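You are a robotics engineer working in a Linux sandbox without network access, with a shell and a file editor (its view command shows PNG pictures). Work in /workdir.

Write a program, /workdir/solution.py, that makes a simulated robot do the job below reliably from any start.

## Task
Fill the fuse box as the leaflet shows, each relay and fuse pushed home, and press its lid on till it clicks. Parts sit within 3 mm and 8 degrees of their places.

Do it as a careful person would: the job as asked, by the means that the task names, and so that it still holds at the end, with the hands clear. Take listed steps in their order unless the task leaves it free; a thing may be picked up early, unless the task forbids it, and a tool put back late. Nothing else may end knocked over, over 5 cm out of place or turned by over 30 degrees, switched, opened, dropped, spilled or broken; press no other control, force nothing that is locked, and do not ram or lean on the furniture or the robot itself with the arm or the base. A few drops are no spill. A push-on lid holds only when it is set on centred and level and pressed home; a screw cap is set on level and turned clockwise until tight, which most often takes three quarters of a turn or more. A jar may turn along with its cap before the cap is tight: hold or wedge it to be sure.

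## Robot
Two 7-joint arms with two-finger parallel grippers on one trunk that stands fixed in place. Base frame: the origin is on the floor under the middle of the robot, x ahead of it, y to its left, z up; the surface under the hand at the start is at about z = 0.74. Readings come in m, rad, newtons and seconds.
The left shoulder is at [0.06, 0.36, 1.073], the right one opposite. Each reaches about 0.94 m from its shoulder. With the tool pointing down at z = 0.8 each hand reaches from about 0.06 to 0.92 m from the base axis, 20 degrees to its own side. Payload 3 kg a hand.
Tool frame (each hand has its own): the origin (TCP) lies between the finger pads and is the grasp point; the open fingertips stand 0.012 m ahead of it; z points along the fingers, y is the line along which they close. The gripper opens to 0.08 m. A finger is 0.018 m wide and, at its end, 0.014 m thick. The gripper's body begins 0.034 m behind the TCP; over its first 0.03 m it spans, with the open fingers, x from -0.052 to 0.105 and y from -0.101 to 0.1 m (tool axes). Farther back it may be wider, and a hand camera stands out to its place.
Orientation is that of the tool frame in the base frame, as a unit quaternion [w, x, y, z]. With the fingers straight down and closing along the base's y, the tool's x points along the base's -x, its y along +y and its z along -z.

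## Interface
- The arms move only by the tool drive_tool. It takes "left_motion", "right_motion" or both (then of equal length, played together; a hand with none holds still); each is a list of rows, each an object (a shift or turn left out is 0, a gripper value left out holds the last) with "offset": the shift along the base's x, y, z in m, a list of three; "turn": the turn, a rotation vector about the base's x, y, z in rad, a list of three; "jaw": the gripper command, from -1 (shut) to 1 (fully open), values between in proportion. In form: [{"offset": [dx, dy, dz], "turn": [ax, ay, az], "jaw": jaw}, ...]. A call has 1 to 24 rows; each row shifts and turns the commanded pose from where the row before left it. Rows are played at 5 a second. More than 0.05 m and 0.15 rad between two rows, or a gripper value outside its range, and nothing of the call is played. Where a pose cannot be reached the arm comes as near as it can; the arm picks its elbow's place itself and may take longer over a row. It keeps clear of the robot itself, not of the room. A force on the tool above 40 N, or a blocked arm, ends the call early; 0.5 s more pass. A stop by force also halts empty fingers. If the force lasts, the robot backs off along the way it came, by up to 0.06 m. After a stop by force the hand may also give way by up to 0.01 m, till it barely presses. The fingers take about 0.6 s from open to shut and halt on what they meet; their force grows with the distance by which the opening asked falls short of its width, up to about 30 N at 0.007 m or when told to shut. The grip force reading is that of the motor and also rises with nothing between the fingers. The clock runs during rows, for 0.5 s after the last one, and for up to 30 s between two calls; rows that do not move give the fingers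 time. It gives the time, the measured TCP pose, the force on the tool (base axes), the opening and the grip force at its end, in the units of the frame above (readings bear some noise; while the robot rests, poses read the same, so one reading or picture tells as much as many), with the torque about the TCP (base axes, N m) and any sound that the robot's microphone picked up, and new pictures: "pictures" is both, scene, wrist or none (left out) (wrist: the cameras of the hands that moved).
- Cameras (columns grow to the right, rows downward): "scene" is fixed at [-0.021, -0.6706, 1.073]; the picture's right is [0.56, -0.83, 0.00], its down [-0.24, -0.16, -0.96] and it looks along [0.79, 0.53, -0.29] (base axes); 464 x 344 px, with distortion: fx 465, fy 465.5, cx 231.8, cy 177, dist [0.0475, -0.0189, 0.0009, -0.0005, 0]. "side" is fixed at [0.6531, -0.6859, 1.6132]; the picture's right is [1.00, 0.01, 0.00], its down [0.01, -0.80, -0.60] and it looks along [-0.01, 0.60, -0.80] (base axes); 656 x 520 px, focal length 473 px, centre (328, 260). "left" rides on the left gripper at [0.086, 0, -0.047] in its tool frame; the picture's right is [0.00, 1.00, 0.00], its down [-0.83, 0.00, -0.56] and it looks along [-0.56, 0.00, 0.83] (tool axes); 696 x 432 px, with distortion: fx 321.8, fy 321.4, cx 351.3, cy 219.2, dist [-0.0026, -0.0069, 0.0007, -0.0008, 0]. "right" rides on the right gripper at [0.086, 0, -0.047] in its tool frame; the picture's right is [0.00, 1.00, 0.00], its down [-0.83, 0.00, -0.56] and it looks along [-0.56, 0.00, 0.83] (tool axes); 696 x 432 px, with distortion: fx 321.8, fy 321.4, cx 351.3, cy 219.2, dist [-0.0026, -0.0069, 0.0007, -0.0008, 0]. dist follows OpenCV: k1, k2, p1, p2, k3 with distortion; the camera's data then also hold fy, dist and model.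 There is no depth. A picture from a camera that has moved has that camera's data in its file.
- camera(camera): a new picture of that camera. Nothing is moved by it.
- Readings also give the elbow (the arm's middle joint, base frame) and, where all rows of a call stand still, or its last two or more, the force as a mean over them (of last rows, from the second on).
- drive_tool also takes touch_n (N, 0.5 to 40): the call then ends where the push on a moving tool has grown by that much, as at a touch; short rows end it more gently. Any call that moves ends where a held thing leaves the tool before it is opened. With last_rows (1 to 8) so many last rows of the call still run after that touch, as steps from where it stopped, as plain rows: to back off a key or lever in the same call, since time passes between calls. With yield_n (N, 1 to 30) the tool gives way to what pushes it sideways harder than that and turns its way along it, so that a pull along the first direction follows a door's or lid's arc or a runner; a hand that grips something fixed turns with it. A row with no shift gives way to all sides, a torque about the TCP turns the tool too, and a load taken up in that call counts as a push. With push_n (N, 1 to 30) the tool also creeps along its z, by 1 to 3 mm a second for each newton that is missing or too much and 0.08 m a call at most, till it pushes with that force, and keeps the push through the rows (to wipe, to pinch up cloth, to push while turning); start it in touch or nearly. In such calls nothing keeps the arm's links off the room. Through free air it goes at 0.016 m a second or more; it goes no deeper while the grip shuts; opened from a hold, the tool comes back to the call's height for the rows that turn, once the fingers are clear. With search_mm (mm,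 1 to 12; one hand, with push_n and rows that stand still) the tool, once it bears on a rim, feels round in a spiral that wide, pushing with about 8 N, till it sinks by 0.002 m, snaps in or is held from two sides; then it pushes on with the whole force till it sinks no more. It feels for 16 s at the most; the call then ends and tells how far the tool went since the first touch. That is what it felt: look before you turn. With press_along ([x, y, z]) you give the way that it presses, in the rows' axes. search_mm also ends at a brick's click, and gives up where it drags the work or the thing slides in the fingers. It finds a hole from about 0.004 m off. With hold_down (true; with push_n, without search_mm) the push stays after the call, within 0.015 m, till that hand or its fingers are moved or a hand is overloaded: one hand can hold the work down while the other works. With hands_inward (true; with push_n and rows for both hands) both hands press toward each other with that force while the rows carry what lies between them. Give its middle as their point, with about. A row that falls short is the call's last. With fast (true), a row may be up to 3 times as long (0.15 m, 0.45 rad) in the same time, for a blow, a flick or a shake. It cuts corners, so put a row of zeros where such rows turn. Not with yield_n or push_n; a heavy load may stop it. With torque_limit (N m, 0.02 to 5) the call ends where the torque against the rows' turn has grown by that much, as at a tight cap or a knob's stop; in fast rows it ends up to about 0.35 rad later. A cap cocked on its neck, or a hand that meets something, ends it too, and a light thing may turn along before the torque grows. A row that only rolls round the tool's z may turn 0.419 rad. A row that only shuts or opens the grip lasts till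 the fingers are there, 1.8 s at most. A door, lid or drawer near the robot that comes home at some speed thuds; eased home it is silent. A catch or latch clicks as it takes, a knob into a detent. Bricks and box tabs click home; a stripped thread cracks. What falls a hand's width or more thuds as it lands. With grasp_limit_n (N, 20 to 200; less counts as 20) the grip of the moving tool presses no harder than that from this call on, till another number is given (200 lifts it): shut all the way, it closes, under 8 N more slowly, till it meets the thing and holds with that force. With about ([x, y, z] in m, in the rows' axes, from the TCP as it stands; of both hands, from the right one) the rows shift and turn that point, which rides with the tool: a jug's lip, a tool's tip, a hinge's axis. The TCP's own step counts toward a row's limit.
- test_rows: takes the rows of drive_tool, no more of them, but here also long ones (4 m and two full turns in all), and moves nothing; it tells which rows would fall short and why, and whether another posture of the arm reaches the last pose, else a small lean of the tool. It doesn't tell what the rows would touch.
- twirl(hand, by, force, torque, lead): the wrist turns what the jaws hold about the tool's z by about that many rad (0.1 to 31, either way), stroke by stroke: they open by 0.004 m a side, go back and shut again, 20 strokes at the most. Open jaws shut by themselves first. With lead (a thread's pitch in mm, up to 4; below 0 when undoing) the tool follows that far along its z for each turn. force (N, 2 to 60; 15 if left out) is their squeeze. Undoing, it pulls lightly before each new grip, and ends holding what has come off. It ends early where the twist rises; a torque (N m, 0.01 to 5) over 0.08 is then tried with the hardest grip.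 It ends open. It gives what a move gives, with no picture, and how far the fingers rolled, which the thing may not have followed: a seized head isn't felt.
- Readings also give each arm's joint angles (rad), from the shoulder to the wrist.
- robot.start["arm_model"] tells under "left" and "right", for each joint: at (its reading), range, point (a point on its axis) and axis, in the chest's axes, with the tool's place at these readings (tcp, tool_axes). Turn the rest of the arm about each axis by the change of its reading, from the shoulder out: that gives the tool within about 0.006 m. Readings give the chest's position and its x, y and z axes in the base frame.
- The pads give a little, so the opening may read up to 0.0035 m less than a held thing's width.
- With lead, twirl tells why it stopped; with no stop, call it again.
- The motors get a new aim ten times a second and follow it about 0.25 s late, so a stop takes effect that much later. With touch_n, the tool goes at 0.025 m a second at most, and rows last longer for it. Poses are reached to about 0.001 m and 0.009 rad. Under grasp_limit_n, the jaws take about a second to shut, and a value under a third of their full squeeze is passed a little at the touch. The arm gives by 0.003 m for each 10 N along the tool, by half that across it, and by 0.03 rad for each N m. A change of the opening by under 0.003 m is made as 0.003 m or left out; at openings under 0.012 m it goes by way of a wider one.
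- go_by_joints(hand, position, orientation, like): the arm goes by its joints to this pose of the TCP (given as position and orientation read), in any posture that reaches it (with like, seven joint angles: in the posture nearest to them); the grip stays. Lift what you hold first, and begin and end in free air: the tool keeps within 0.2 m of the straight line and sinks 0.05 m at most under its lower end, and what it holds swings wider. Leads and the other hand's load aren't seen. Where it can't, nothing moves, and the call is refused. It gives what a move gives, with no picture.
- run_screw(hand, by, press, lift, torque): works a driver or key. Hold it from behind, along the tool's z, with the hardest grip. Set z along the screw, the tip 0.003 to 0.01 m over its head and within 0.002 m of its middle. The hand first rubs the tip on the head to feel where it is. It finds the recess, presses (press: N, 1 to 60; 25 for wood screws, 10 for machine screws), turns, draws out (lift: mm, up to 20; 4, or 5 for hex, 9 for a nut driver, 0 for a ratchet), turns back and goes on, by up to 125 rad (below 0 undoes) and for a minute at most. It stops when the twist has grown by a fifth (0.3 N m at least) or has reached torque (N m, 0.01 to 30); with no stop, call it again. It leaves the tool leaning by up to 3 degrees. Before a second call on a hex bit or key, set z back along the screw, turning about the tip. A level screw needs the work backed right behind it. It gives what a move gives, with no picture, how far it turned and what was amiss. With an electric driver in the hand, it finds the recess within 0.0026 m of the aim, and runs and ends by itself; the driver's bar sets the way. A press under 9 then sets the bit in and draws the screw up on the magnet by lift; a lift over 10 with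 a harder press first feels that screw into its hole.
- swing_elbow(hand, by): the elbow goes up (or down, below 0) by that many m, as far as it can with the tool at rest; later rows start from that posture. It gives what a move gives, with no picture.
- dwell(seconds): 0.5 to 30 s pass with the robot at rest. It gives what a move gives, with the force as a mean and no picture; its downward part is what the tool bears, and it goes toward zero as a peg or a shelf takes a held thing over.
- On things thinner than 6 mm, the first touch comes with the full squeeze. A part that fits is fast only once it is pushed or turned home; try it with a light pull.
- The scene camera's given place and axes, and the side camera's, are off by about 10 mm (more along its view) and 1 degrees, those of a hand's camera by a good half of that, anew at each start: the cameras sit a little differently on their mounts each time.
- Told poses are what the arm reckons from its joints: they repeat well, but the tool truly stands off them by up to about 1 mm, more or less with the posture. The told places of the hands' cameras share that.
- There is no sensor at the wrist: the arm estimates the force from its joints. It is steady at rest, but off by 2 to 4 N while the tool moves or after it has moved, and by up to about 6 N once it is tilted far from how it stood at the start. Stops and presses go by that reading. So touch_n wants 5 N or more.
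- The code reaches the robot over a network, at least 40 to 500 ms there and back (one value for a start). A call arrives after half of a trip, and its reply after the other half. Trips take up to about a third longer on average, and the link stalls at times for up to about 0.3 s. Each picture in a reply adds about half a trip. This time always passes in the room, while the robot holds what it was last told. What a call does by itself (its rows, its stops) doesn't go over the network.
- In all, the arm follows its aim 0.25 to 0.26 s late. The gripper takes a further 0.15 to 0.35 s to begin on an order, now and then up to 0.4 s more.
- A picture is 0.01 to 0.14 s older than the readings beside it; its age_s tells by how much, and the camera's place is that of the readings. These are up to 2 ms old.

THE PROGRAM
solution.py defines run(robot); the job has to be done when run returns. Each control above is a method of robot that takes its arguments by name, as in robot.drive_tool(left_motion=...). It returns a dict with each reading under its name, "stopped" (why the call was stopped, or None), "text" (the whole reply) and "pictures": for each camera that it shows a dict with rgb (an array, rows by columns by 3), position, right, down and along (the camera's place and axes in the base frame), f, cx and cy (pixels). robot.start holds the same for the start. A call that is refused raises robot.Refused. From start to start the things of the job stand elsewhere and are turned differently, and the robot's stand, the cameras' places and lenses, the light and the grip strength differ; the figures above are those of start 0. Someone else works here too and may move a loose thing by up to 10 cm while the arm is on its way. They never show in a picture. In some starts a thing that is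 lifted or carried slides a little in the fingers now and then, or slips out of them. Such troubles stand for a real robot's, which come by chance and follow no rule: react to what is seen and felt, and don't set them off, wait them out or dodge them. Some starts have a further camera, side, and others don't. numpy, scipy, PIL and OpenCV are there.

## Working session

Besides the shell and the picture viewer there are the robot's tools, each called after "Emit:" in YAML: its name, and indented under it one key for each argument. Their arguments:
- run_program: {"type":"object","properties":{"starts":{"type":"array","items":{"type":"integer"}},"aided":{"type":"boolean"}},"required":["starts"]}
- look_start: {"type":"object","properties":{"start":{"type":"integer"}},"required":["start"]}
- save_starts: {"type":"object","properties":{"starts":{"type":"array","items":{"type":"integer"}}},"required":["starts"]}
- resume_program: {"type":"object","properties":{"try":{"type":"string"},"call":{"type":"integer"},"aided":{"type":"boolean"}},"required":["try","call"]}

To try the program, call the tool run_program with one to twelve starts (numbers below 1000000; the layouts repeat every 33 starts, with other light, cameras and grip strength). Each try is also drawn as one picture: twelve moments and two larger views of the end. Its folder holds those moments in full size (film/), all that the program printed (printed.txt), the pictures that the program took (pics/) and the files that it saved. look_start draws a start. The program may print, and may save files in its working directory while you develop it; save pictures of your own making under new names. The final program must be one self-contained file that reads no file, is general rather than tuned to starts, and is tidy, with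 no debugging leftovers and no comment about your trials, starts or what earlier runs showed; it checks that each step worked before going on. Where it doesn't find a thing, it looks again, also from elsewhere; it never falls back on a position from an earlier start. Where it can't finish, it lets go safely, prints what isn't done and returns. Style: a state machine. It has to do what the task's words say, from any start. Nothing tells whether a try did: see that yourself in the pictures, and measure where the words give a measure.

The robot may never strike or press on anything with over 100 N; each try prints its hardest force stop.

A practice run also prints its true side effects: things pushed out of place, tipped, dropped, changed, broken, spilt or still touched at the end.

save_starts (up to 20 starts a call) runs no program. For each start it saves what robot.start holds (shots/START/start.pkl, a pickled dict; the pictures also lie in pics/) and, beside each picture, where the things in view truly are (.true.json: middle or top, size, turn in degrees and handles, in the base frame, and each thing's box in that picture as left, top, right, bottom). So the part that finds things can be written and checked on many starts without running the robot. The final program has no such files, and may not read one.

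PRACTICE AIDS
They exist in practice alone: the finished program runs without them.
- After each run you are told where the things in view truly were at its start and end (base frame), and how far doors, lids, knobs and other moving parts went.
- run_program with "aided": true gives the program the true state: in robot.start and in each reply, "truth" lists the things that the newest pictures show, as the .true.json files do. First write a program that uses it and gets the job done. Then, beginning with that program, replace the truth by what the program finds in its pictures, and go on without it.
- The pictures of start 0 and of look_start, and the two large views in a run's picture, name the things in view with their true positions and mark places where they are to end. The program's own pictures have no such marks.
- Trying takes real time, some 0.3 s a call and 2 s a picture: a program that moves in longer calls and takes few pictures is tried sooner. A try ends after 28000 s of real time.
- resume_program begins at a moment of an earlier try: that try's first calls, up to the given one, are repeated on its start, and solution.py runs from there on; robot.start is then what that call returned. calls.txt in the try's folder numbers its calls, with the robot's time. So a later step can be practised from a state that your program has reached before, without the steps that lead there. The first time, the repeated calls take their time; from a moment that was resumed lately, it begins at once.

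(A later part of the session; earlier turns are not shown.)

```bash
cd /workdir && cat src/c_box.py src/d_fit.py
```

```text
# ------------------------------------------- finding the box and the mounts

def outline_points(sockets, count=6):
    """Points on the printed socket outlines, and the lines' directions there."""
    points, tangents = [], []
    for socket in sockets:
        half = vec(*socket.kind.outline, 0) * MM / 2
        for across, along in ((EX, EY), (EY, EX)):
            for side, t in itertools.product((-1, 1), np.linspace(-0.8, 0.8, count)):
                points.append(socket.place.p + half * (side * across + t * along))
                tangents.append(along)
    return np.array(points), np.array(tangents)


def rough_box(view, around, span):
    """Best match of the socket outlines near a place: (score, camera pose over the deck).
    The camera may sit well off its told place along its view, so that is searched too."""
    half = np.array([70, 120])
    template = np.zeros(2 * half, np.float32)
    marks = np.round(outline_points(SOCKETS, 60)[0][:, :2] / MM).astype(int) + half
    template[marks[:, 0], marks[:, 1]] = 1
    template = cv2.GaussianBlur(template, (0, 0), 1.2)
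    template -= cv2.GaussianBlur(template, (0, 0), 4)
    extent = half + np.round(vec(*span) / MM).astype(int)
    grid = np.stack(np.meshgrid(*(np.arange(-e, e) for e in extent), 0, indexing="ij"), -1)[:, :, 0] * MM

    def match(slide, yaw):
        frame, camera = flat_pose(*around, yaw), view.pose @ Pose(EZ * slide)
        pixels = view.project(frame.of(grid), camera)
        lines = cv2.morphologyEx(np.log(sample(view.grey, pixels) + 20), cv2.MORPH_TOPHAT, np.ones((5, 5)))
        lines = (np.minimum(lines, 0.5) * view.inside(pixels)).astype(np.float32)
        scores = cv2.matchTemplate(lines, template, cv2.TM_CCORR) / np.sum(template ** 2)
        row, column = np.unravel_index(scores.argmax(), scores.shape)
        return float(scores[row, column]), slide, yaw, frame @ Pose(grid[row + half[0], column + half[1]])

    def best_of(slides, yaws):
        return max((match(slide, yaw) for slide in slides for yaw in yaws), key=lambda m: m[0])

    _, slide, yaw, _ = best_of(np.arange(-24, 37, 12) * MM, vec(-3, 0, 3) * DEG)
    _, slide, yaw, _ = best_of(slide + vec(-8, -4, 0, 4, 8) * MM, [yaw])
    score, slide, yaw, deck = best_of([slide], yaw + vec(-2, -1, 0, 1, 2) * DEG)
    return score, deck.inv() @ view.pose @ Pose(EZ * slide), deck


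def find_lines(view, points, tangents, reach, pose=None):
    """Nearest bright line to each point: its pixel, the normal, and whether it showed."""
    pixels, normals = image_normals(view, points, tangents, pose)
    steps = np.arange(-reach - 2, reach + 2.01, 0.5)
    profile = sample(view.grey, pixels[:, None] + normals[:, None] * steps[None, :, None])
    response = -ndimage.gaussian_filter1d(profile, 1.6, axis=1, order=2)[:, 3:-3]
    offsets, height = peak_offsets(response, steps[3:-3])
    return pixels + normals * offsets[:, None], normals, view.inside(pixels, reach + 3) & (height > 0.8)


def camera_over_deck(view, guess):
    """The camera's pose in the deck's frame from the outlines alone, or None."""
    pose = guess
    plain = [socket for socket in SOCKETS if socket.kind is not CARTRIDGE]
    for sockets, reach in ((plain, 6), (plain, 4), (plain, 2), (SOCKETS, 1.5)):
        points, tangents = outline_points(sockets)
        found, normals, seen = find_lines(view, points, tangents, reach, pose)
        if seen.sum() < 100:
            return None

        def misses(twist):
            return ((view.project(points[seen], pose.nudged(twist)) - found[seen]) * normals[seen]).sum(1)

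        fit = least_squares(misses, np.zeros(6), loss="cauchy", f_scale=reach / 6, x_scale=[MM] * 3 + [0.005] * 3)
        pose = pose.nudged(fit.x)
    return pose if np.mean(np.abs(fit.fun) < 0.4) > 0.6 else None


def pad_edges(opening):
    """Edges of the finger pads that face the camera, and the way to their dark side."""
    points, tangents, inward = [], [], []
    for side in (-1, 1):
        for z in np.linspace(-4, 6, 6):
            points.append(vec(9, side * (opening / MM / 2 + 9.3), z) * MM)
            tangents.append(EZ)
            inward.append(-side * EY)
        for y in np.linspace(2, 8, 6):
            points.append(vec(9, side * (opening / MM / 2 + y), 9.6) * MM)
            tangents.append(EY)
            inward.append(-EZ)
    return np.array(points), np.array(tangents), np.array(inward)


def find_pad_edges(view, mount):
    points, tangents, inward = pad_edges(view.opening)
    pixels, normals = image_normals(view, points, tangents, mount)
    normals *= np.sign(((pixels - view.project(points + inward * MM, mount)) * normals).sum(1))[:, None]
    steps = np.arange(-10, 10.01, 0.5)
    profile = sample(view.grey, pixels[:, None] + normals[:, None] * steps[None, :, None])
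    offsets, height = peak_offsets(ndimage.gaussian_filter1d(profile, 2, axis=1, order=1), steps)
    seen = (height > 3) & view.inside(pixels)
    return points[seen], (pixels + normals * offsets[:, None])[seen], normals[seen]


def solve_mount(sightings, deck):
    """What agrees best with several (view, camera over deck) pairs and with the places of the
    fingers in those views: the camera's mount as told and as it is, and the deck's pose."""
    guess = np.r_[np.zeros(7), deck.p, deck.yaw]
    pads = []

    def unpack(x):
        return TOLD_MOUNT @ Pose(EZ * x[6]), TOLD_MOUNT.nudged(x[:6]), flat_pose(*x[7:])

    def misses(x):
        told_mount, mount, deck = unpack(x)
        out = [x[:3] / 0.02, x[3:6] / 0.03, x[6:7] / 0.005]
        for view, camera in sightings:
            seen = view.told @ told_mount.inv() @ mount @ camera.inv()
            out += [(seen.p - deck.p) / (0.25 * MM), rotvec_of(seen.R @ deck.R.T) / (0.1 * DEG)]
        for view, points, found, normals in pads:
            out.append(((view.project(points, mount) - found) * normals).sum(1) / 1.5)
        return np.concatenate(out)

    guess = least_squares(misses, guess, x_scale=MM, loss="soft_l1").x
    for _ in range(2):
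        pads = [(view, *find_pad_edges(view, unpack(guess)[1])) for view, _ in sightings]
        guess = least_squares(misses, guess, x_scale=MM, loss="soft_l1").x
    return unpack(guess)


# ------------------------------------------------ fitting things to pictures

class Contour:
    """The edge points of a shape that show in one view, with their outward normals there."""

    def __init__(self, shape, colours, pose, view, screen):
        eye = pose.into(view.pose.p)
        facing = [((eye - shape.points) * normal).sum(1) > 0 for normal in (shape.first, shape.second)]
        shown = (facing[0] | facing[1]) & (shape.blocks.grown(-0.5 * MM).first_hit(eye, shape.points) > 1)
        points = pose.of(shape.points)
        pixels, normals = image_normals(view, points, shape.tangents @ pose.R.T)
        outward = view.project(pose.of(shape.points + (shape.first + shape.second) * MM)) - pixels
        normals *= np.sign((outward * normals).sum(1))[:, None]
        shown &= view.inside(pixels, 3) & (screen.first_hit(view.pose.p, points) > 0.985)
        colours = np.array(colours)
        rim = facing[0] != facing[1]
        if len(colours) > 1 and colours[0] == colours[1]:
            aside = shape.points + (shape.first + shape.second) * MM
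            rim &= np.isinf(shape.blocks.first_hit(eye, aside))
        sight = shape.points - eye
        slant = np.linalg.norm(np.cross(shape.tangents, sight), axis=1) / np.linalg.norm(sight, axis=1)
        self.view, self.scale = view, view.scale_at(pose.p)
        self.points, self.pixels, self.normals = points[shown], pixels[shown], normals[shown]
        self.rim, self.colours, self.main = rim[shown], colours[shape.owner[shown]], shape.owner[shown] == 0
        self.weights = (shape.lengths * slant * self.scale / 10)[shown] * np.where(self.main, 1, 0.6)

    def slopes(self):
        """Pixels that each point moves along its normal for each metre along x, y and z."""
        moved = self.view.project(self.points[:, None] + np.eye(3) * 0.1 * MM) - self.pixels[:, None]
        return (moved * self.normals[:, None]).sum(2) / (0.1 * MM)

    def responses(self, reach, blur):
        """Along each normal, every half pixel: how much the thing's colour ends there, and
        how much of an edge of any kind there is."""
        steps = np.arange(-reach, reach + 0.25, 0.5)
        aside = self.normals[:, None, ::-1] * vec(1, -1) * 1.2
        line = self.pixels[:, None] + self.normals[:, None] * steps[:, None]
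        rgb = sum(sample(self.view.colour, line + aside * k) for k in (-1, 0, 1)) / 3
        shades, like = shade(rgb), np.zeros(rgb.shape[:2])
        for colour in set(self.colours):
            chosen = self.colours == colour
            like[chosen] = likeness(colour, [value[chosen] for value in shades])
        gain = 2 * blur * math.sqrt(2 * math.pi)
        ending = -ndimage.gaussian_filter1d(like, 2 * blur, axis=1, order=1, mode="nearest") * gain
        change = np.linalg.norm(ndimage.gaussian_filter1d(rgb, 2 * blur, axis=1, order=1, mode="nearest"), axis=2) * gain
        return ending * self.rim[:, None], change / (change + 0.5 * shades[2] + 15)

    def merit(self, reach, blur):
        ending, change = self.responses(reach, blur)
        return (ending + change * np.where(self.rim, 0.9, 0.6)[:, None]) * self.weights[:, None]


def merit_at(table, offsets):
    """Sum of the contour points' merits for each row of offsets, in pixels."""
    last = table.shape[1] - 1
    place = np.clip(offsets * 2 + last / 2, 0, last - 1e-6)
    whole = place.astype(int)
    flat, index = table.ravel(), whole + np.arange(len(table)) * table.shape[1]
    return (flat[index] + (flat[index + 1] - flat[index]) * (place - whole)).sum(-1)


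def twisted(pose, frame, twist):
    """The pose after a shift and a turn along the axes of a frame, about that frame's origin."""
    return frame.nudged(twist) @ frame.inv() @ pose


def align(shape, colours, pose, sights, frame, spread):
    """The pose near a given one that best fits the edges in some (view, what may hide it) pairs.
    The spread tells how far it may be off along and about the frame's axes."""
    random, twist, spread = np.random.default_rng(0), np.zeros(6), np.asarray(spread, float)
    for narrowing in (1.0, 0.35, 0.12):
        contours = [Contour(shape, colours, twisted(pose, frame, twist), *sight) for sight in sights]
        contours = [contour for contour in contours if len(contour.points) > 3]
        if not contours:
            break
        slopes = np.vstack([contour.slopes() for contour in contours]) @ frame.R
        levers = frame.into(np.vstack([contour.points for contour in contours])) - twist[:3]
        jacobian = np.c_[slopes, np.cross(levers, slopes)] * spread
        blur = float(np.clip(0.3 * narrowing * np.median(np.linalg.norm(jacobian, axis=1)), 0.9, 3))
        reach = math.ceil(min(3 * narrowing * np.linalg.norm(jacobian, axis=1).max() + 3 * blur, 45))
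        table = np.vstack([contour.merit(reach, blur) for contour in contours])
        so_far, mean, root = twist / np.maximum(spread, 1e-9), np.zeros(6), np.eye(6) * narrowing
        for _ in range(9):
            trials = mean + random.standard_normal((240, 6)) @ root.T
            merit = merit_at(table, trials @ jacobian.T) - 0.25 * ((trials + so_far) ** 2).sum(1)
            best = trials[np.argsort(merit)[-30:]]
            root = np.linalg.cholesky((best - mean).T @ (best - mean) / len(best) + 1e-8 * np.eye(6))
            mean = best.mean(0)
        twist = twist + mean * spread
    return twisted(pose, frame, twist)


def agreement(shape, colours, pose, sights):
    """How well, from about 0 to 1, the pictures show the thing at a pose, and how many
    pixels of its outline that rests on."""
    total = weight = 0.0
    for sight in sights:
        contour = Contour(shape, colours, pose, *sight)
        if len(contour.points) > 3:
            ending, change = (values[:, 8:13].max(1) for values in contour.responses(5, 1.1))
            total += (np.where(contour.rim, 0.7 * ending + 0.5 * change, 0.5 * change) * contour.weights).sum()
            weight += (np.where(contour.rim, 1, 0.35) * contour.weights).sum()
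    return total / max(weight, 1e-6), 10 * weight


def sweep(shape, colours, lying, place, sights, radius, yaws):
    """For each yaw, the best pose of a thing that lies level within a radius of a place."""
    steps = np.linspace(-radius, radius, 2 * math.ceil(radius / (1.6 * MM)) + 1)
    shifts = np.array([(x, y, 0) for x in steps for y in steps if math.hypot(x, y) <= radius * 1.05])
    found = []
    for yaw in yaws:
        pose, merit, weight = flat_pose(*place, yaw) @ lying, np.zeros(len(shifts)), 1e-6
        for sight in sights:
            contour = Contour(shape, colours, pose, *sight)
            if len(contour.points) > 3:
                blur = max(contour.scale * 1.1 * MM, 1.0)
                table = contour.merit(math.ceil(contour.scale * radius * 1.3 + 2 * blur), blur)
                merit += merit_at(table, shifts @ contour.slopes().T)
                weight += (np.where(contour.rim, 1, 0.35) * contour.weights).sum()
        found.append((merit.max() / weight, pose.moved(shifts[merit.argmax()])))
    return sorted(found, key=lambda item: -item[0])


def with_hand(view, screen):
    """A view and all that may hide something in it, the hand's own fingers included."""
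    return view, screen + fingers(view.opening).grown(1.5 * MM).at(view.tool)


def clearest(views, screen, point, count):
    """The few views that show a point largest and from above, but from different sides."""
    rated = []
    for view in views:
        sight = with_hand(view, screen)
        around = point + vec(0, 0, 0, 1, 0, 0, -1, 0, 0, 0, 1, 0, 0, -1, 0).reshape(-1, 3) * 12 * MM
        shown = np.mean(view.inside(view.project(around), 4) & (view.pose.into(around)[:, 2] > 0.03)
                        & (sight[1].first_hit(view.pose.p, around) > 0.96))
        way = unit(view.pose.p - point)
        if shown > 0.5:
            rated.append([shown ** 2 * math.sqrt(max(way[2], 0.05)) / np.linalg.norm(view.pose.p - point), way, sight])
    chosen = []
    while rated and len(chosen) < count:
        rated.sort(key=lambda item: item[0])
        _, way, sight = rated.pop()
        chosen.append(sight)
        for item in rated:
            item[0] *= 0.4 + 0.6 * ramp(np.linalg.norm(item[1] - way), 0, 0.45)
    return chosen


def vote(views, screen, grid, colours):
    """For each colour, how much the views agree that the points of a grid have it."""
    points = grid.reshape(-1, 3)
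    totals, weights = {colour: np.zeros(len(points)) for colour in colours}, np.full(len(points), 0.3)
    for view in views:
        pixels = view.project(points)
        seen = np.flatnonzero(view.inside(pixels) & (view.pose.into(points)[:, 2] > 0.03))
        hit = with_hand(view, screen)[1].first_hit(view.pose.p, points[seen])
        seen, backed = seen[hit > 1], np.isfinite(hit[hit > 1])
        away = view.pose.p - points[seen]
        weight = 0.3 * away[:, 2] ** 2 / np.linalg.norm(away, axis=1) ** 4 / 3
        shades = shade(sample(view.colour, pixels[seen]))
        weights[seen] += weight
        for colour in colours:
            like = likeness(colour, shades)
            totals[colour][seen] += weight * (np.where(backed, 0.3 * like, like) if colour not in HUES else like)
    return {colour: (total / weights).reshape(grid.shape[:2]) for colour, total in totals.items()}


def level_grid(frame, xs, ys, height, step):
    x, y = np.meshgrid(np.arange(*xs, step), np.arange(*ys, step), indexing="ij")
    return frame.of(np.stack([x, y, np.full_like(x, height)], -1))


def peaks(votes, grid, size, least, count):
    """The highest few places of a vote map, smoothed to a thing's size."""
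    cells = size / np.linalg.norm(grid[1, 0] - grid[0, 0])
    smooth = ndimage.gaussian_filter(votes, cells / 3.5)
    tops = (smooth == ndimage.maximum_filter(smooth, 2 * int(cells * 0.6) + 1)) & (smooth > least)
    order = np.argsort(-smooth[tops])[:count]
    return list(grid[tops][order])


def best_placement(votes, grid, inside, outside, yaws):
    """Where on a vote map a footprint has most votes inside it and fewest round it: (score, pose)."""
    step = np.linalg.norm(grid[1, 0] - grid[0, 0])
    half = math.ceil(np.linalg.norm((inside + outside).corners()[..., :2], axis=-1).max() / step)
    cells = level_grid(Pose(), (-half, half + 1), (-half, half + 1), 0, 1) * step
    found = []
    for yaw in yaws:
        within, near = (blocks.distances(flat_pose(0, 0, 0, yaw).into(cells)).min(-1) == 0 for blocks in (inside, outside))
        template = within / within.sum() - (near & ~within) / (near & ~within).sum()
        scores = cv2.filter2D(votes.astype(np.float32), -1, template, borderType=cv2.BORDER_CONSTANT)
        best = np.unravel_index(scores.argmax(), scores.shape)
        found.append((float(scores[best]), flat_pose(*grid[best], yaw + math.atan2(*(grid[1, 0] - grid[0, 0])[1::-1]))))
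    return max(found, key=lambda item: item[0])
```

```bash
cd /workdir && cat src/e_find.py src/f_arms.py
```

```text
# -------------------------------------------------------- finding the parts

@dataclass(eq=False)
class Part:
    kind: Kind
    colour: str
    pose: Pose
    score: float
    views: list = field(default_factory=list)   # pictures that show it where it lies now

    @property
    def middle(self):
        return self.pose.of(self.kind.middle)

    @property
    def bulk(self):
        return self.kind.bulk.at(self.pose)

    def suits(self, socket):
        return self.kind is socket.kind and self.colour == socket.colour


def housing_shade(kind, pose, sights):
    """Hue, saturation and brightness of the face of a housing that points up most."""
    axis = np.abs(pose.R[2]).argmax()
    face = np.array(list(itertools.product(np.linspace(-0.38, 0.38, 5), repeat=3)))
    face[:, axis] = 0.5 * np.sign(pose.R[2, axis])
    points = pose.of(kind.middle + np.unique(face, axis=0) * kind.size)
    return shade(np.median(np.vstack([sample(view.colour, view.project(points)) for view, _ in sights]), 0))


def colour_of(kind, pose, sights):
    hue, _, light = housing_shade(kind, pose, sights)
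    if kind is SQUARE:
        return "black" if light < 95 else "grey"
    return min({s.colour for s in SOCKETS if s.kind is kind}, key=lambda c: abs(wrap(hue - HUES[c][0], 360)))


def fit_part(kind, colour, place, views, bench, screen, stances, anchor=None):
    """The best explanation as one kind of part of what lies at a place. The anchor is the
    point of the part that is taken to be there; the middle of its housing if left out."""
    sights = clearest(views, screen, place, 3)
    shape, colours = kind.shape, kind.colours(colour)
    uneven = (PLATES + HOLDERS).at(bench)
    near = uneven.distances(place).min() < 32 * MM
    best = Part(kind, colour, Pose(place), 0.0)
    for stance in stances if sights else ():
        resting = kind.resting(stance)
        if anchor is not None:
            resting = resting.moved(-resting.of(anchor) * (1, 1, 0))
        ground = vec(*place[:2], bench.p[2] + (3 * MM if near else 0))
        for _, pose in sweep(shape, colours, resting, ground, sights, 9 * MM, np.arange(0, 360, 15) * DEG)[:3]:
            spreads = [(2, 2, 2.5, 8, 8, 8), (1.5, 1.5, 1.5, 5, 5, 5)] if near else [(2, 2, 0.7, 0, 0, 8)]
            for spread in spreads:
                pose = align(shape, colours, pose, sights, Pose(pose.of(kind.middle)), mm_and_degrees(spread))
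            score = agreement(shape, colours, pose, sights)[0] - (0 if stance in kind.stances else 0.05)
            sunk = -kind.bulk.at(pose).gaps(uneven + (MAT + BOX).at(bench)).min()
            score -= 0.05 * max(sunk / MM - 3, 0)
            if not near:
                pose = pose.moved(EZ * (bench.p[2] + resting.p[2] - pose.p[2]))
            if score > best.score:
                best = Part(kind, colour_of(kind, pose, sights), pose, score, [view for view, _ in sights])
    return best


def find_again(part, view, bench, screen):
    """A better fit of a part with the help of a close view, or None if it is not there any more."""
    kind, sights = part.kind, [with_hand(view, screen)]
    colours = kind.colours(part.colour)
    pose = align(kind.shape, colours, part.pose, sights, Pose(part.middle), mm_and_degrees((1.5, 1.5, 1, 3, 3, 5)))
    unmoved = (agreement(kind.shape, colours, pose, sights)[0] > 0.55
               and np.linalg.norm(pose.of(kind.middle) - part.middle) < 3 * MM)
    seen = fit_part(kind, part.colour, part.middle, [view] + part.views * int(unmoved), bench, screen, STANCES)
    return seen if seen.score > 0.55 and seen.colour == part.colour else None


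def between_pads(kind, held):
    """A part's pose in the hand once the closing fingers have turned and centred it."""
    across = np.abs(held.R[1]).argmax()
    axis = np.cross(held.R[:, across] * np.sign(held.R[1, across]), EY)
    axes = rot(unit(axis) * math.asin(min(np.linalg.norm(axis), 1))) @ held.R
    middle = kind.middle - EZ * kind.contact_mm * MM / 2 * (across == 2)
    return Pose(held.of(middle) * (1, 0, 1) - axes @ middle, axes)


def fit_held(part, held, view, spread):
    """The pose in the hand that a picture shows, and how well it shows it."""
    shape, colours = part.kind.shape, part.kind.colours(part.colour)
    sights = [(view, fingers(view.opening + 1.5 * MM).at(view.tool))]
    frame = Pose((view.tool @ held).of(part.kind.middle), view.tool.R)
    pose = align(shape, colours, view.tool @ held, sights, frame, mm_and_degrees(spread))
    return view.tool.inv() @ pose, agreement(shape, colours, pose, sights)[0]


def candidates(views, bench, screen, xs, ys, wanted, any_stance):
    """Fits of the wanted sockets' parts to whatever has their colours in a stretch of the bench."""
    found = []
    for kind in KINDS:
        colours = sorted({"dull" if kind is SQUARE else s.colour for s in wanted if s.kind is kind})
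        if not colours:
            continue
        grid = level_grid(bench, xs, ys, kind.size.min() / 2 + 3 * MM, 2.5 * MM)
        votes = vote(views, screen, grid, colours + ["brass"] * (kind is SQUARE))
        seeds = [(colour, place, None) for colour in colours
                 for place in peaks(votes[colour], grid, kind.size.max() * 0.8, 0.3, 7)]
        if kind is SQUARE:
            seeds += [("dull", place, -EZ * 6 * MM) for place in peaks(votes["brass"], grid, 16 * MM, 0.12, 12)]
        stances = STANCES if any_stance else kind.stances
        found += [fit_part(kind, colour, place, views, bench, screen, stances, anchor) for colour, place, anchor in seeds]
    return sorted(found, key=lambda part: -part.score)


def lacking(sockets, parts):
    """The sockets that are left over when each part is given to one that it suits."""
    sockets = list(sockets)
    for part in parts:
        suited = [socket for socket in sockets if part.suits(socket)]
        if suited:
            sockets.remove(suited[0])
    return sockets


def find_parts(views, bench, screen, xs, ys, sockets, known):
    """Parts for those sockets that none of the known parts is for. What is found is
    masked for a second and third search, which brings out close neighbours."""
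    parts = []
    for least, any_stance in ((0.66, False), (0.6, False), (0.55, True)):
        wanted = lacking(sockets, known + parts)
        hidden = Blocks.join([screen] + [part.bulk for part in known + parts])
        taken = Blocks.join(part.bulk for part in known + parts)
        for part in candidates(views, bench, hidden, xs, ys, wanted, any_stance) if wanted else ():
            if part.score > least and part.bulk.gaps(taken).min() > -3 * MM:
                taken += part.bulk
                if any(part.suits(socket) for socket in lacking(sockets, known + parts)):
                    parts.append(part)
    return parts


def find_leaflet(views, bench, screen):
    """The middle of the leaflet's lower edge, or None."""
    grid = level_grid(bench, (0.1, 0.42), (-0.5, 0.65), 0, 4 * MM)
    votes = vote(views, screen, grid, ("pale", "mat"))
    score, pose = best_placement(votes["pale"] - votes["mat"], grid, Blocks.from_mm((0, 16, -210, 210, -1, 1)),
                                 Blocks.from_mm((-16, 6, -250, 250, -1, 1)), np.arange(-30, 30.1, 1.5) * DEG)
    return pose if score > 0.7 else None


def rough_lid(views, bench, screen):
    """The lid's place on the mat to about a centimetre, or None."""
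    grid = level_grid(bench, (-0.35, 0.46), (-0.62, 0.62), 20 * MM, 5 * MM)
    votes = vote(views, screen, grid, ("smoke", "mat"))
    footprint = LID.blocks[:1].at(Pose(-EZ * 20 * MM))
    score, pose = best_placement(votes["smoke"] - votes["mat"], grid, footprint, footprint.grown(25 * MM),
                                 np.arange(-90, 90, 4) * DEG)
    return pose.moved(-EZ * 20 * MM) if score > 0.5 else None


def fit_lid(pose, views, screen, spreads=((8, 8, 1, 0, 0, 4), (3, 3, 1, 0, 0, 2))):
    """The lid's pose near a given one, or None."""
    sights, colours = clearest(views, screen, pose.of(EZ * 42 * MM), 4), ["smoke"] * len(LID.blocks)
    for spread in spreads:
        pose = align(LID, colours, pose, sights, Pose(pose.p), mm_and_degrees(spread))
    return pose if agreement(LID, colours, pose, sights)[0] > 0.4 else None


# --------------------------------------------------------------- the arms

SHOULDER = {hand: vec(0.06, 0.36 * SIDE[hand], 1.073) for hand in HANDS}
FULL_OPENING = 0.08
EASY_POSTURE = [-0.4, -0.35, -0.2, 2.7, -0.1, 0.8, -0.9]


def arm_state(hand, pose):
    """Distance from shoulder to wrist, and the last joint's angle, at a tool pose."""
    away = pose.into(SHOULDER[hand]) + EZ * 0.207
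    stretch = math.hypot(math.hypot(away[0], away[1]) - 0.088, away[2])
    roll = wrap(SIDE[hand] * math.atan2(away[1], away[0]) + 45 * DEG) - 45 * DEG
    return stretch, roll


def in_reach(hand, pose, slack=0.0):
    stretch, roll = arm_state(hand, pose)
    return 0.28 < stretch < 0.705 - slack and -195 * DEG < roll < 103 * DEG


def lean_and_yaw(hand, pose):
    """A tool's axes as a lean from straight down and a yaw inside the wrist's range."""
    axis = np.cross(-EZ, pose.R[:, 2])
    lean = unit(axis) * math.atan2(np.linalg.norm(axis), -pose.R[2, 2])
    yaw = Pose(R=rot(-lean) @ pose.R @ pointing_down().T).yaw
    away = pose.p - SHOULDER[hand]
    middle = math.atan2(away[1], away[0]) - SIDE[hand] * 45 * DEG
    return lean, middle + wrap(yaw - middle)


def glide(hand, start, end, step=0.045, turn=0.135):
    """Poses from start (left out) to end, never turning through the wrist's stop."""
    (lean0, yaw0), (lean1, yaw1) = lean_and_yaw(hand, start), lean_and_yaw(hand, end)
    if np.linalg.norm(rotvec_of(end.R @ start.R.T)) < 20 * DEG:
        yaw1 = yaw0 + wrap(yaw1 - yaw0)
    swing = math.hypot(np.linalg.norm(lean1 - lean0), yaw1 - yaw0) * 1.05
    count = max(1, math.ceil(max(np.linalg.norm(end.p - start.p) / step, swing / turn)))
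    while True:
        poses = [Pose(start.p + (end.p - start.p) * t,
                      rot(lean0 + (lean1 - lean0) * t) @ pointing_down(yaw0 + (yaw1 - yaw0) * t))
                 for t in np.arange(1, count + 1) / count]
        if all(np.linalg.norm(rotvec_of(b.R @ a.R.T)) < 0.148 for a, b in zip([start] + poses, poses)):
            return poses
        count += 1


class Interrupted(Exception):
    """A move through free air did not get to its end."""


class Arms:
    """The robot's controls, in the frame that the calibrated cameras measure in."""

    def __init__(self, robot):
        self.robot, self.reading = robot, robot.start
        self.mounting = {hand: (TOLD_MOUNT, TOLD_MOUNT, np.zeros(3)) for hand in HANDS}
        self.bias = {hand: np.zeros(3) for hand in HANDS}
        self.ordered = {hand: self.told(hand) for hand in HANDS}
        self.clicks = 0

    def told(self, hand):
        w, x, y, z = self.reading[hand + "_orientation"]
        return Pose(self.reading[hand + "_position"], Rotation.from_quat([x, y, z, w]).as_matrix())

    def pose(self, hand):
        return self.told(hand).moved(self.bias[hand])

    def aim(self, hand):
        return self.ordered[hand].moved(self.bias[hand])

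    def opening(self, hand):
        return self.reading[hand + "_gripper_width"]

    def force(self, hand):
        return np.array(self.reading[hand + "_force"], float)

    def look(self, hand):
        picture = self.robot.camera(camera=hand)["pictures"][hand]
        view = View(picture, hand, self.opening(hand)).place(*self.mounting[hand])
        self.bias[hand] = view.tool.p - self.told(hand).p
        return view

    def play(self, motions, **options):
        self.reading = self.robot.drive_tool(**{hand + "_motion": rows for hand, rows in motions.items()}, **options)
        heard = str(self.reading.get("heard", ""))
        self.clicks += "snap" in heard or "click" in heard
        return self.reading["stopped"]

    def follow(self, paths, opening=None, step=0.045, **options):
        """Leads each hand through its list of poses. Returns why it stopped early, if it did."""
        motions = {}
        for hand, path in paths.items():
            stops = [self.aim(hand)] + path
            poses = stops[:1] + [pose for a, b in zip(stops, stops[1:]) for pose in glide(hand, a, b, step)]
            motions[hand] = [{"offset": (b.p - a.p).tolist(), "turn": rotvec_of(b.R @ a.R.T).tolist()}
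                             for a, b in zip(poses, poses[1:])]
            if opening is not None:
                motions[hand][0]["jaw"] = jaw_command(opening)
        length = max(len(rows) for rows in motions.values())
        motions = {hand: rows + [{}] * (length - len(rows)) for hand, rows in motions.items()}
        stopped = None
        for first in range(0, length, 24):
            stopped = stopped or self.play({h: rows[first:first + 24] for h, rows in motions.items()}, **options)
        for hand, path in paths.items():
            if not stopped and np.linalg.norm(self.pose(hand).p - path[-1].p) > 25 * MM:
                stopped = "fell short"
            self.ordered[hand] = self.told(hand) if stopped or "push_n" in options else path[-1].moved(-self.bias[hand])
        return stopped

    def go(self, hand, *path, **options):
        stopped = self.follow({hand: list(path)}, **options)
        if stopped:
            raise Interrupted(stopped)

    def rise(self, hand, height, **options):
        self.go(hand, self.aim(hand).moved(EZ * height), **options)

    def twist(self, hand):
        """How far the upper arm is wound round; the arm picks that by itself as it goes."""
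        return abs(self.reading[hand + "_joint angles"][2])

    def unwind(self, hand):
        """Brings the elbow back up. The hand has to stand in free air."""
        goal = self.ordered[hand]
        x, y, z, w = Rotation.from_matrix(goal.R).as_quat().tolist()
        try:
            self.reading = self.robot.go_by_joints(hand=hand, position=goal.p.tolist(), orientation=[w, x, y, z],
                                                   like=EASY_POSTURE)
        except self.robot.Refused as refusal:  #dev
            say('REFUSED', refusal)  #dev
        except self.robot.Refused:
            return
        self.ordered[hand] = self.told(hand)
        log('unwind', hand, self.reading[hand + "_joint angles"], (self.told(hand).p - goal.p) / MM, self.reading['stopped'])  #dev

    def set_opening(self, hand, opening):
        self.play({hand: [{"jaw": jaw_command(opening)}]})
        return self.opening(hand)


def jaw_command(opening):
    return float(np.clip(2 * opening / FULL_OPENING - 1, -1, 1))


def aimed_at(target, axes, distance):
    """The tool pose with these axes whose camera has the target a little above its middle."""
    sight = TOLD_MOUNT.of(vec(0, -0.09, 1) * distance)
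    return Pose(target - axes @ sight, axes)


def pulled_in(hand, pose):
    """The pose, brought toward the shoulder as far as the arm's reach demands."""
    while arm_state(hand, pose)[0] > 0.695:
        pose = pose.moved(unit((SHOULDER[hand] - pose.p) * (1, 1, 0)) * 0.01)
    return pose
```

```bash
cd /workdir && cat src/g_plan.py
```

```text
# ---------------------------------------------------------------- planning

class Scene:
    """What is known to stand on the bench."""

    def __init__(self, deck):
        self.deck, self.leaflet, self.lid = deck, None, None
        self.loose, self.seated = [], {}

    @property
    def bench(self):
        return self.deck @ Pose(-EZ * DECK_HEIGHT)

    def screen(self):
        """The large things, behind which a part may be hidden."""
        blocks = (BOX + HOLDERS + CORNERS + BINS).at(self.bench)
        if self.leaflet:
            blocks += LEAFLET.at(self.leaflet)
        if self.lid:
            blocks += LID.blocks.at(self.lid).grown(4 * MM)
        return Blocks.join([blocks] + [part.bulk for part in self.seated.values()])

    def parts_but(self, part):
        return Blocks.join(other.bulk for other in self.loose if other is not part)

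    def obstacles(self, but=None):
        blocks = self.screen() + (MAT + PLATES + BOLTS).at(self.bench) + self.parts_but(but)
        return blocks + LEAFLET.at(self.leaflet).grown(8 * MM) if self.leaflet else blocks


@dataclass
class Grasp:
    hand: str
    pose: Pose       # of the tool
    width: float     # of the thing between the fingers
    opening: float   # of the fingers on their way in
    direct: bool     # whether the other hand can take the part over from it
    cost: float


def clearance(pose, obstacles, inner, outer=None):
    """The least gap between a hand and the obstacles; the palm is to keep a little farther off."""
    return (fingers(inner, outer) + PALM.grown(2.5 * MM)).at(pose).gaps(obstacles).min()


def reaches(hand, pose, rise=0.06):
    return (pose.p[1] * SIDE[hand] > -0.26 and in_reach(hand, pose) and in_reach(hand, pose.moved(EZ * rise)))


def tool_axes(closing, ahead):
    closing = unit(closing)
    ahead = unit(ahead - closing * (ahead @ closing))
    return np.array([np.cross(closing, ahead), closing, ahead]).T


def direct_poses(kind, pose):
    """Grasps from above, by the sides of the housing's foot, with the camera over the contacts."""
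    up = np.abs(pose.R[2]).argmax()
    if up == 2 or abs(pose.R[2, up]) < math.cos(12 * DEG):
        return
    top = pose.R[:, up] * np.sign(pose.R[2, up])
    axes = tool_axes(np.cross(top, pose.R[:, 2]), -top)
    deepest = min(kind.size[up] - 2.2 * MM, 21 * MM)
    for less in vec(0, 1, 2) * MM:
        place = pose.of(EZ * kind.giver_mm * MM) + top * (kind.size[up] / 2 - deepest + less + TIP)
        yield less / MM, Pose(place, axes), kind.size[1 - up], 0.0


def other_poses(body, pose, end_width=None):
    """All sorts of grasps of a cuboid, each as (cost, tool pose, width, further room it needs).
    An end width says that along its z the fingers meet contacts that stand out of it."""
    size, up = 2 * body.halves[0], np.abs(pose.R[2]).argmax()
    top = pose.R[:, up] * np.sign(pose.R[2, up])
    for across in (axis for axis in range(3) if axis != up):
        along, middle = 3 - up - across, pose.of(body.centres[0])
        width, least_bite, handicap = size[across], min(7 * MM, size[up] - 4 * MM), 0
        if across == 2 and end_width:
            middle = middle - pose.R[:, 2] * (end_width - width) / 2
            width, least_bite, handicap = end_width, size[up] / 2 + 1.5 * MM, 4
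        deepest = min(size[up] - 2.2 * MM, 21 * MM)
        bites = np.linspace(deepest, least_bite, 1 + math.ceil(max(deepest - least_bite, 0) / (2.5 * MM)))
        for sign, pitch, skew, roll, slide in itertools.product(
                (1, -1), (0, 15, -15, -30, -42, -52), range(-44, 45, 11), (0, 12, -12), (0, 0.25, -0.25)):
            if skew and roll or abs(skew) > 15 and slide:
                continue
            axes = rot(top * skew * DEG) @ tool_axes(sign * pose.R[:, across], -top)
            axes = axes @ rot(EY * -pitch * DEG) @ rot(EX * roll * DEG)
            sunk = TIP * math.cos(pitch * DEG) + 9 * MM * abs(math.sin(pitch * DEG))
            sunk -= width / 2 * abs(math.sin(roll * DEG))
            room = (width * (1 / math.cos(skew * DEG) - 1) + size[up] * abs(math.sin(roll * DEG))
                    + min(size[along], 19 * MM) * abs(math.tan(skew * DEG)))
            for bite in bites:
                place = middle + pose.R[:, along] * slide * size[along] + top * (size[up] / 2 - bite + sunk)
                cost = (handicap + abs(pitch) / 12 + abs(skew) / 5 + abs(roll) / 2.5 + abs(slide) * 10
                        + 4 * (deepest - bite) / deepest)
                yield cost, Pose(place, axes), width, room


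def cheapest_grasp(poses, hands, obstacles, direct):
    """The best of the grasps that a hand reaches without touching anything else, or None."""
    best = None
    for cost, pose, width, room in sorted(poses, key=lambda item: item[0]):
        if best and cost >= best.cost:
            break
        able = [hand for hand in hands if reaches(hand, pose)]
        for margin in vec(6, 4, 2.5) * MM if able else ():
            opening = min(width + room + 2 * margin, FULL_OPENING)
            gap = clearance(pose, obstacles, width, opening)
            if gap > 1 * MM and opening > width + room + 4 * MM:
                hand = min(able, key=lambda h: arm_state(h, pose)[0])
                total = cost + (6 - margin / MM) * 0.7 + 2 * max(2 - gap / MM, 0)
                if best is None or total < best.cost:
                    best = Grasp(hand, pose, width, opening, direct, total)
                break
    return best


def inserting_axes(hand, deck):
    """The fingers close from front to back, and the camera stands on the hand's own side."""
    return pointing_down(deck.yaw - SIDE[hand] * 90 * DEG)


def givers_for(socket, deck):
    """The hands whose fellow reaches a socket."""
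    place = deck.of(socket.place.p + EZ * 22 * MM)
    return [OTHER[hand] for hand in HANDS if reaches(hand, Pose(place, inserting_axes(hand, deck)), 0.07)]


def plan_pick(part, givers, obstacles, hands=HANDS):
    """A grasp from which the part can be handed over, else one by which it can be moved, else None."""
    kind, near = part.kind, obstacles[obstacles.distances(part.middle) < 0.3]
    return (cheapest_grasp(direct_poses(kind, part.pose), [h for h in givers if h in hands], near, True)
            or cheapest_grasp(other_poses(kind.bulk[:1], part.pose, kind.size[2] + kind.contact_mm * MM),
                              hands, near, False))


def hand_blocks(pose, opening, load):
    return Blocks.join([fingers(opening), PALM, load]).at(pose)


def plan_route(hand, start, goal, opening, load, obstacles, deck):
    """Poses from one place in free air to another: straight if that is clear, else higher, else by the front."""
    best = (-np.inf, None)
    ends = min(hand_blocks(pose, opening, load).gaps(obstacles).min() for pose in (start, goal))
    for by_front, lift in itertools.product((False, True), (None, 0.0, 0.05, 0.12)):
        level = max(start.p[2], goal.p[2]) + (lift or 0)
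        first, last = (Pose((*pose.p[:2], level), pose.R) for pose in (start, goal))
        front = vec(max(deck.p[0] - 0.12, 0.5), np.clip((start.p[1] + goal.p[1]) / 2, -0.35, 0.35), level)
        path = [first, *([Pose(front, start.R), Pose(front, goal.R)] if by_front else []), last, goal]
        path = [goal] if lift is None else path
        path = [b for a, b in zip([start] + path, path)
                if np.linalg.norm(b.p - a.p) > 0.1 * MM or not np.allclose(a.R, b.R, atol=1e-3)] or [goal]
        poses = [pose for a, b in zip([start] + path, path) for pose in glide(hand, a, b, 0.025)]
        gap = Blocks.join(hand_blocks(pose, opening, load) for pose in poses).gaps(obstacles).min()
        gap -= max(max(arm_state(hand, pose)[0] for pose in poses) - 0.715, 0)
        if gap >= min(20 * MM, ends - 1 * MM):
            return path
        best = max(best, (gap, path), key=lambda item: item[0])
    return best[1]


def levelled(kind, pose):
    """How a part that is held at a pose is best laid down: the axes it is let go with, and
    the stance it comes to rest in. One that stands on end is tipped over."""
    up = np.abs(pose.R[2]).argmax()
    top = pose.R[:, up] * np.sign(pose.R[2, up])
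    axis = np.cross(top, EZ)
    return rot(unit(axis) * math.asin(min(np.linalg.norm(axis), 1))) @ pose.R, up


def plan_put_down(hand, tool, part, held, opening, givers, scene):
    """A tool pose that lays a held part on a free spot from which a giver can take it directly."""
    kind, obstacles = part.kind, scene.obstacles(part)
    standing = obstacles[obstacles.corners()[..., 2].max(1) > scene.bench.p[2] + 1 * MM]
    axes, up = levelled(kind, tool @ held)
    grip = Pose(R=axes @ held.R.T)
    if up == 2:
        grip = Pose(R=pointing_down(0, -55 * DEG))
    lowest = min(kind.bulk.at(grip @ held).corners()[..., 2].min(),
                 hand_blocks(grip, opening, Blocks.join([])).corners()[..., 2].min() - 1 * MM)
    options = []
    for x, y, turn in itertools.product(np.arange(-0.27, -0.13, 0.025), np.arange(-0.3, 0.31, 0.03), range(0, 360, 20)):
        pose = flat_pose(scene.deck.p[0] + x, y, scene.bench.p[2] - lowest, turn * DEG) @ grip
        swing = abs(lean_and_yaw(hand, pose)[1] - lean_and_yaw(hand, tool)[1])
        options.append((np.linalg.norm(pose.p - tool.p) + 0.04 * swing + 1.5 * abs(x + 0.2), pose))
    options = [pose for _, pose in sorted(options, key=lambda item: item[0])
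               if reaches(hand, pose) and well_placed(hand, pose)]
    for room in (30 * MM, 15 * MM, 5 * MM):
        for pose in options:
            laid = pose @ held
            if standing.distances(laid.of(kind.middle)).min() < room + 20 * MM:
                continue
            picks = [pick for _, pick, _, _ in direct_poses(kind, laid)][:1]
            if all(any(reaches(giver, pick) and well_placed(giver, pick) for giver in givers)
                   and clearance(pick, standing, 0.045) > room / 3 for pick in picks):
                if clearance(pose, standing, opening) > room / 3:
                    return pose
    return None


def well_placed(hand, pose):
    """Whether the wrist is well away from its stops and from the trunk."""
    stretch, roll = arm_state(hand, pose)
    return 0.3 < stretch < 0.68 and -165 * DEG < roll < 70 * DEG and pose.of(-EZ * 0.2)[0] > 0.28


def plan_handover(giver, kind, held, deck):
    """Poses of the giver and the taker, and the part's pose in the taker's hand; None if they would touch."""
    taker, side = OTHER[giver], SIDE[giver]
    place = vec(max(deck.p[0] - 0.175, 0.445), 0, deck.p[2] + 0.09)
    offer = Pose(place, rot(-EX * side * 45 * DEG) @ pointing_down(-side * 90 * DEG))
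    width = 2 * np.abs(held.R[1]) @ kind.bulk.halves[0]
    giving = (fingers(width) + PALM).at(offer)
    options = []
    for higher, choice in itertools.product((0, 1.5, 3), kind.equals(held)):
        grip = Pose(EZ * (kind.taker_mm + higher) * MM, tool_axes(EX, -EZ))
        take = offer @ choice @ grip
        gap = (fingers(kind.size[0], kind.size[0] + 8 * MM) + PALM).at(take).gaps(giving).min()
        if gap > 0.5 * MM and well_placed(taker, take) and take.R[2, 2] < -0.4:
            cost = higher + 2 * abs(choice.R[1, 0]) + abs(arm_state(taker, take)[1] + 30 * DEG)
            options.append((cost, (offer, take, grip.inv())))
    return min(options, key=lambda item: item[0])[1] if options else None
```

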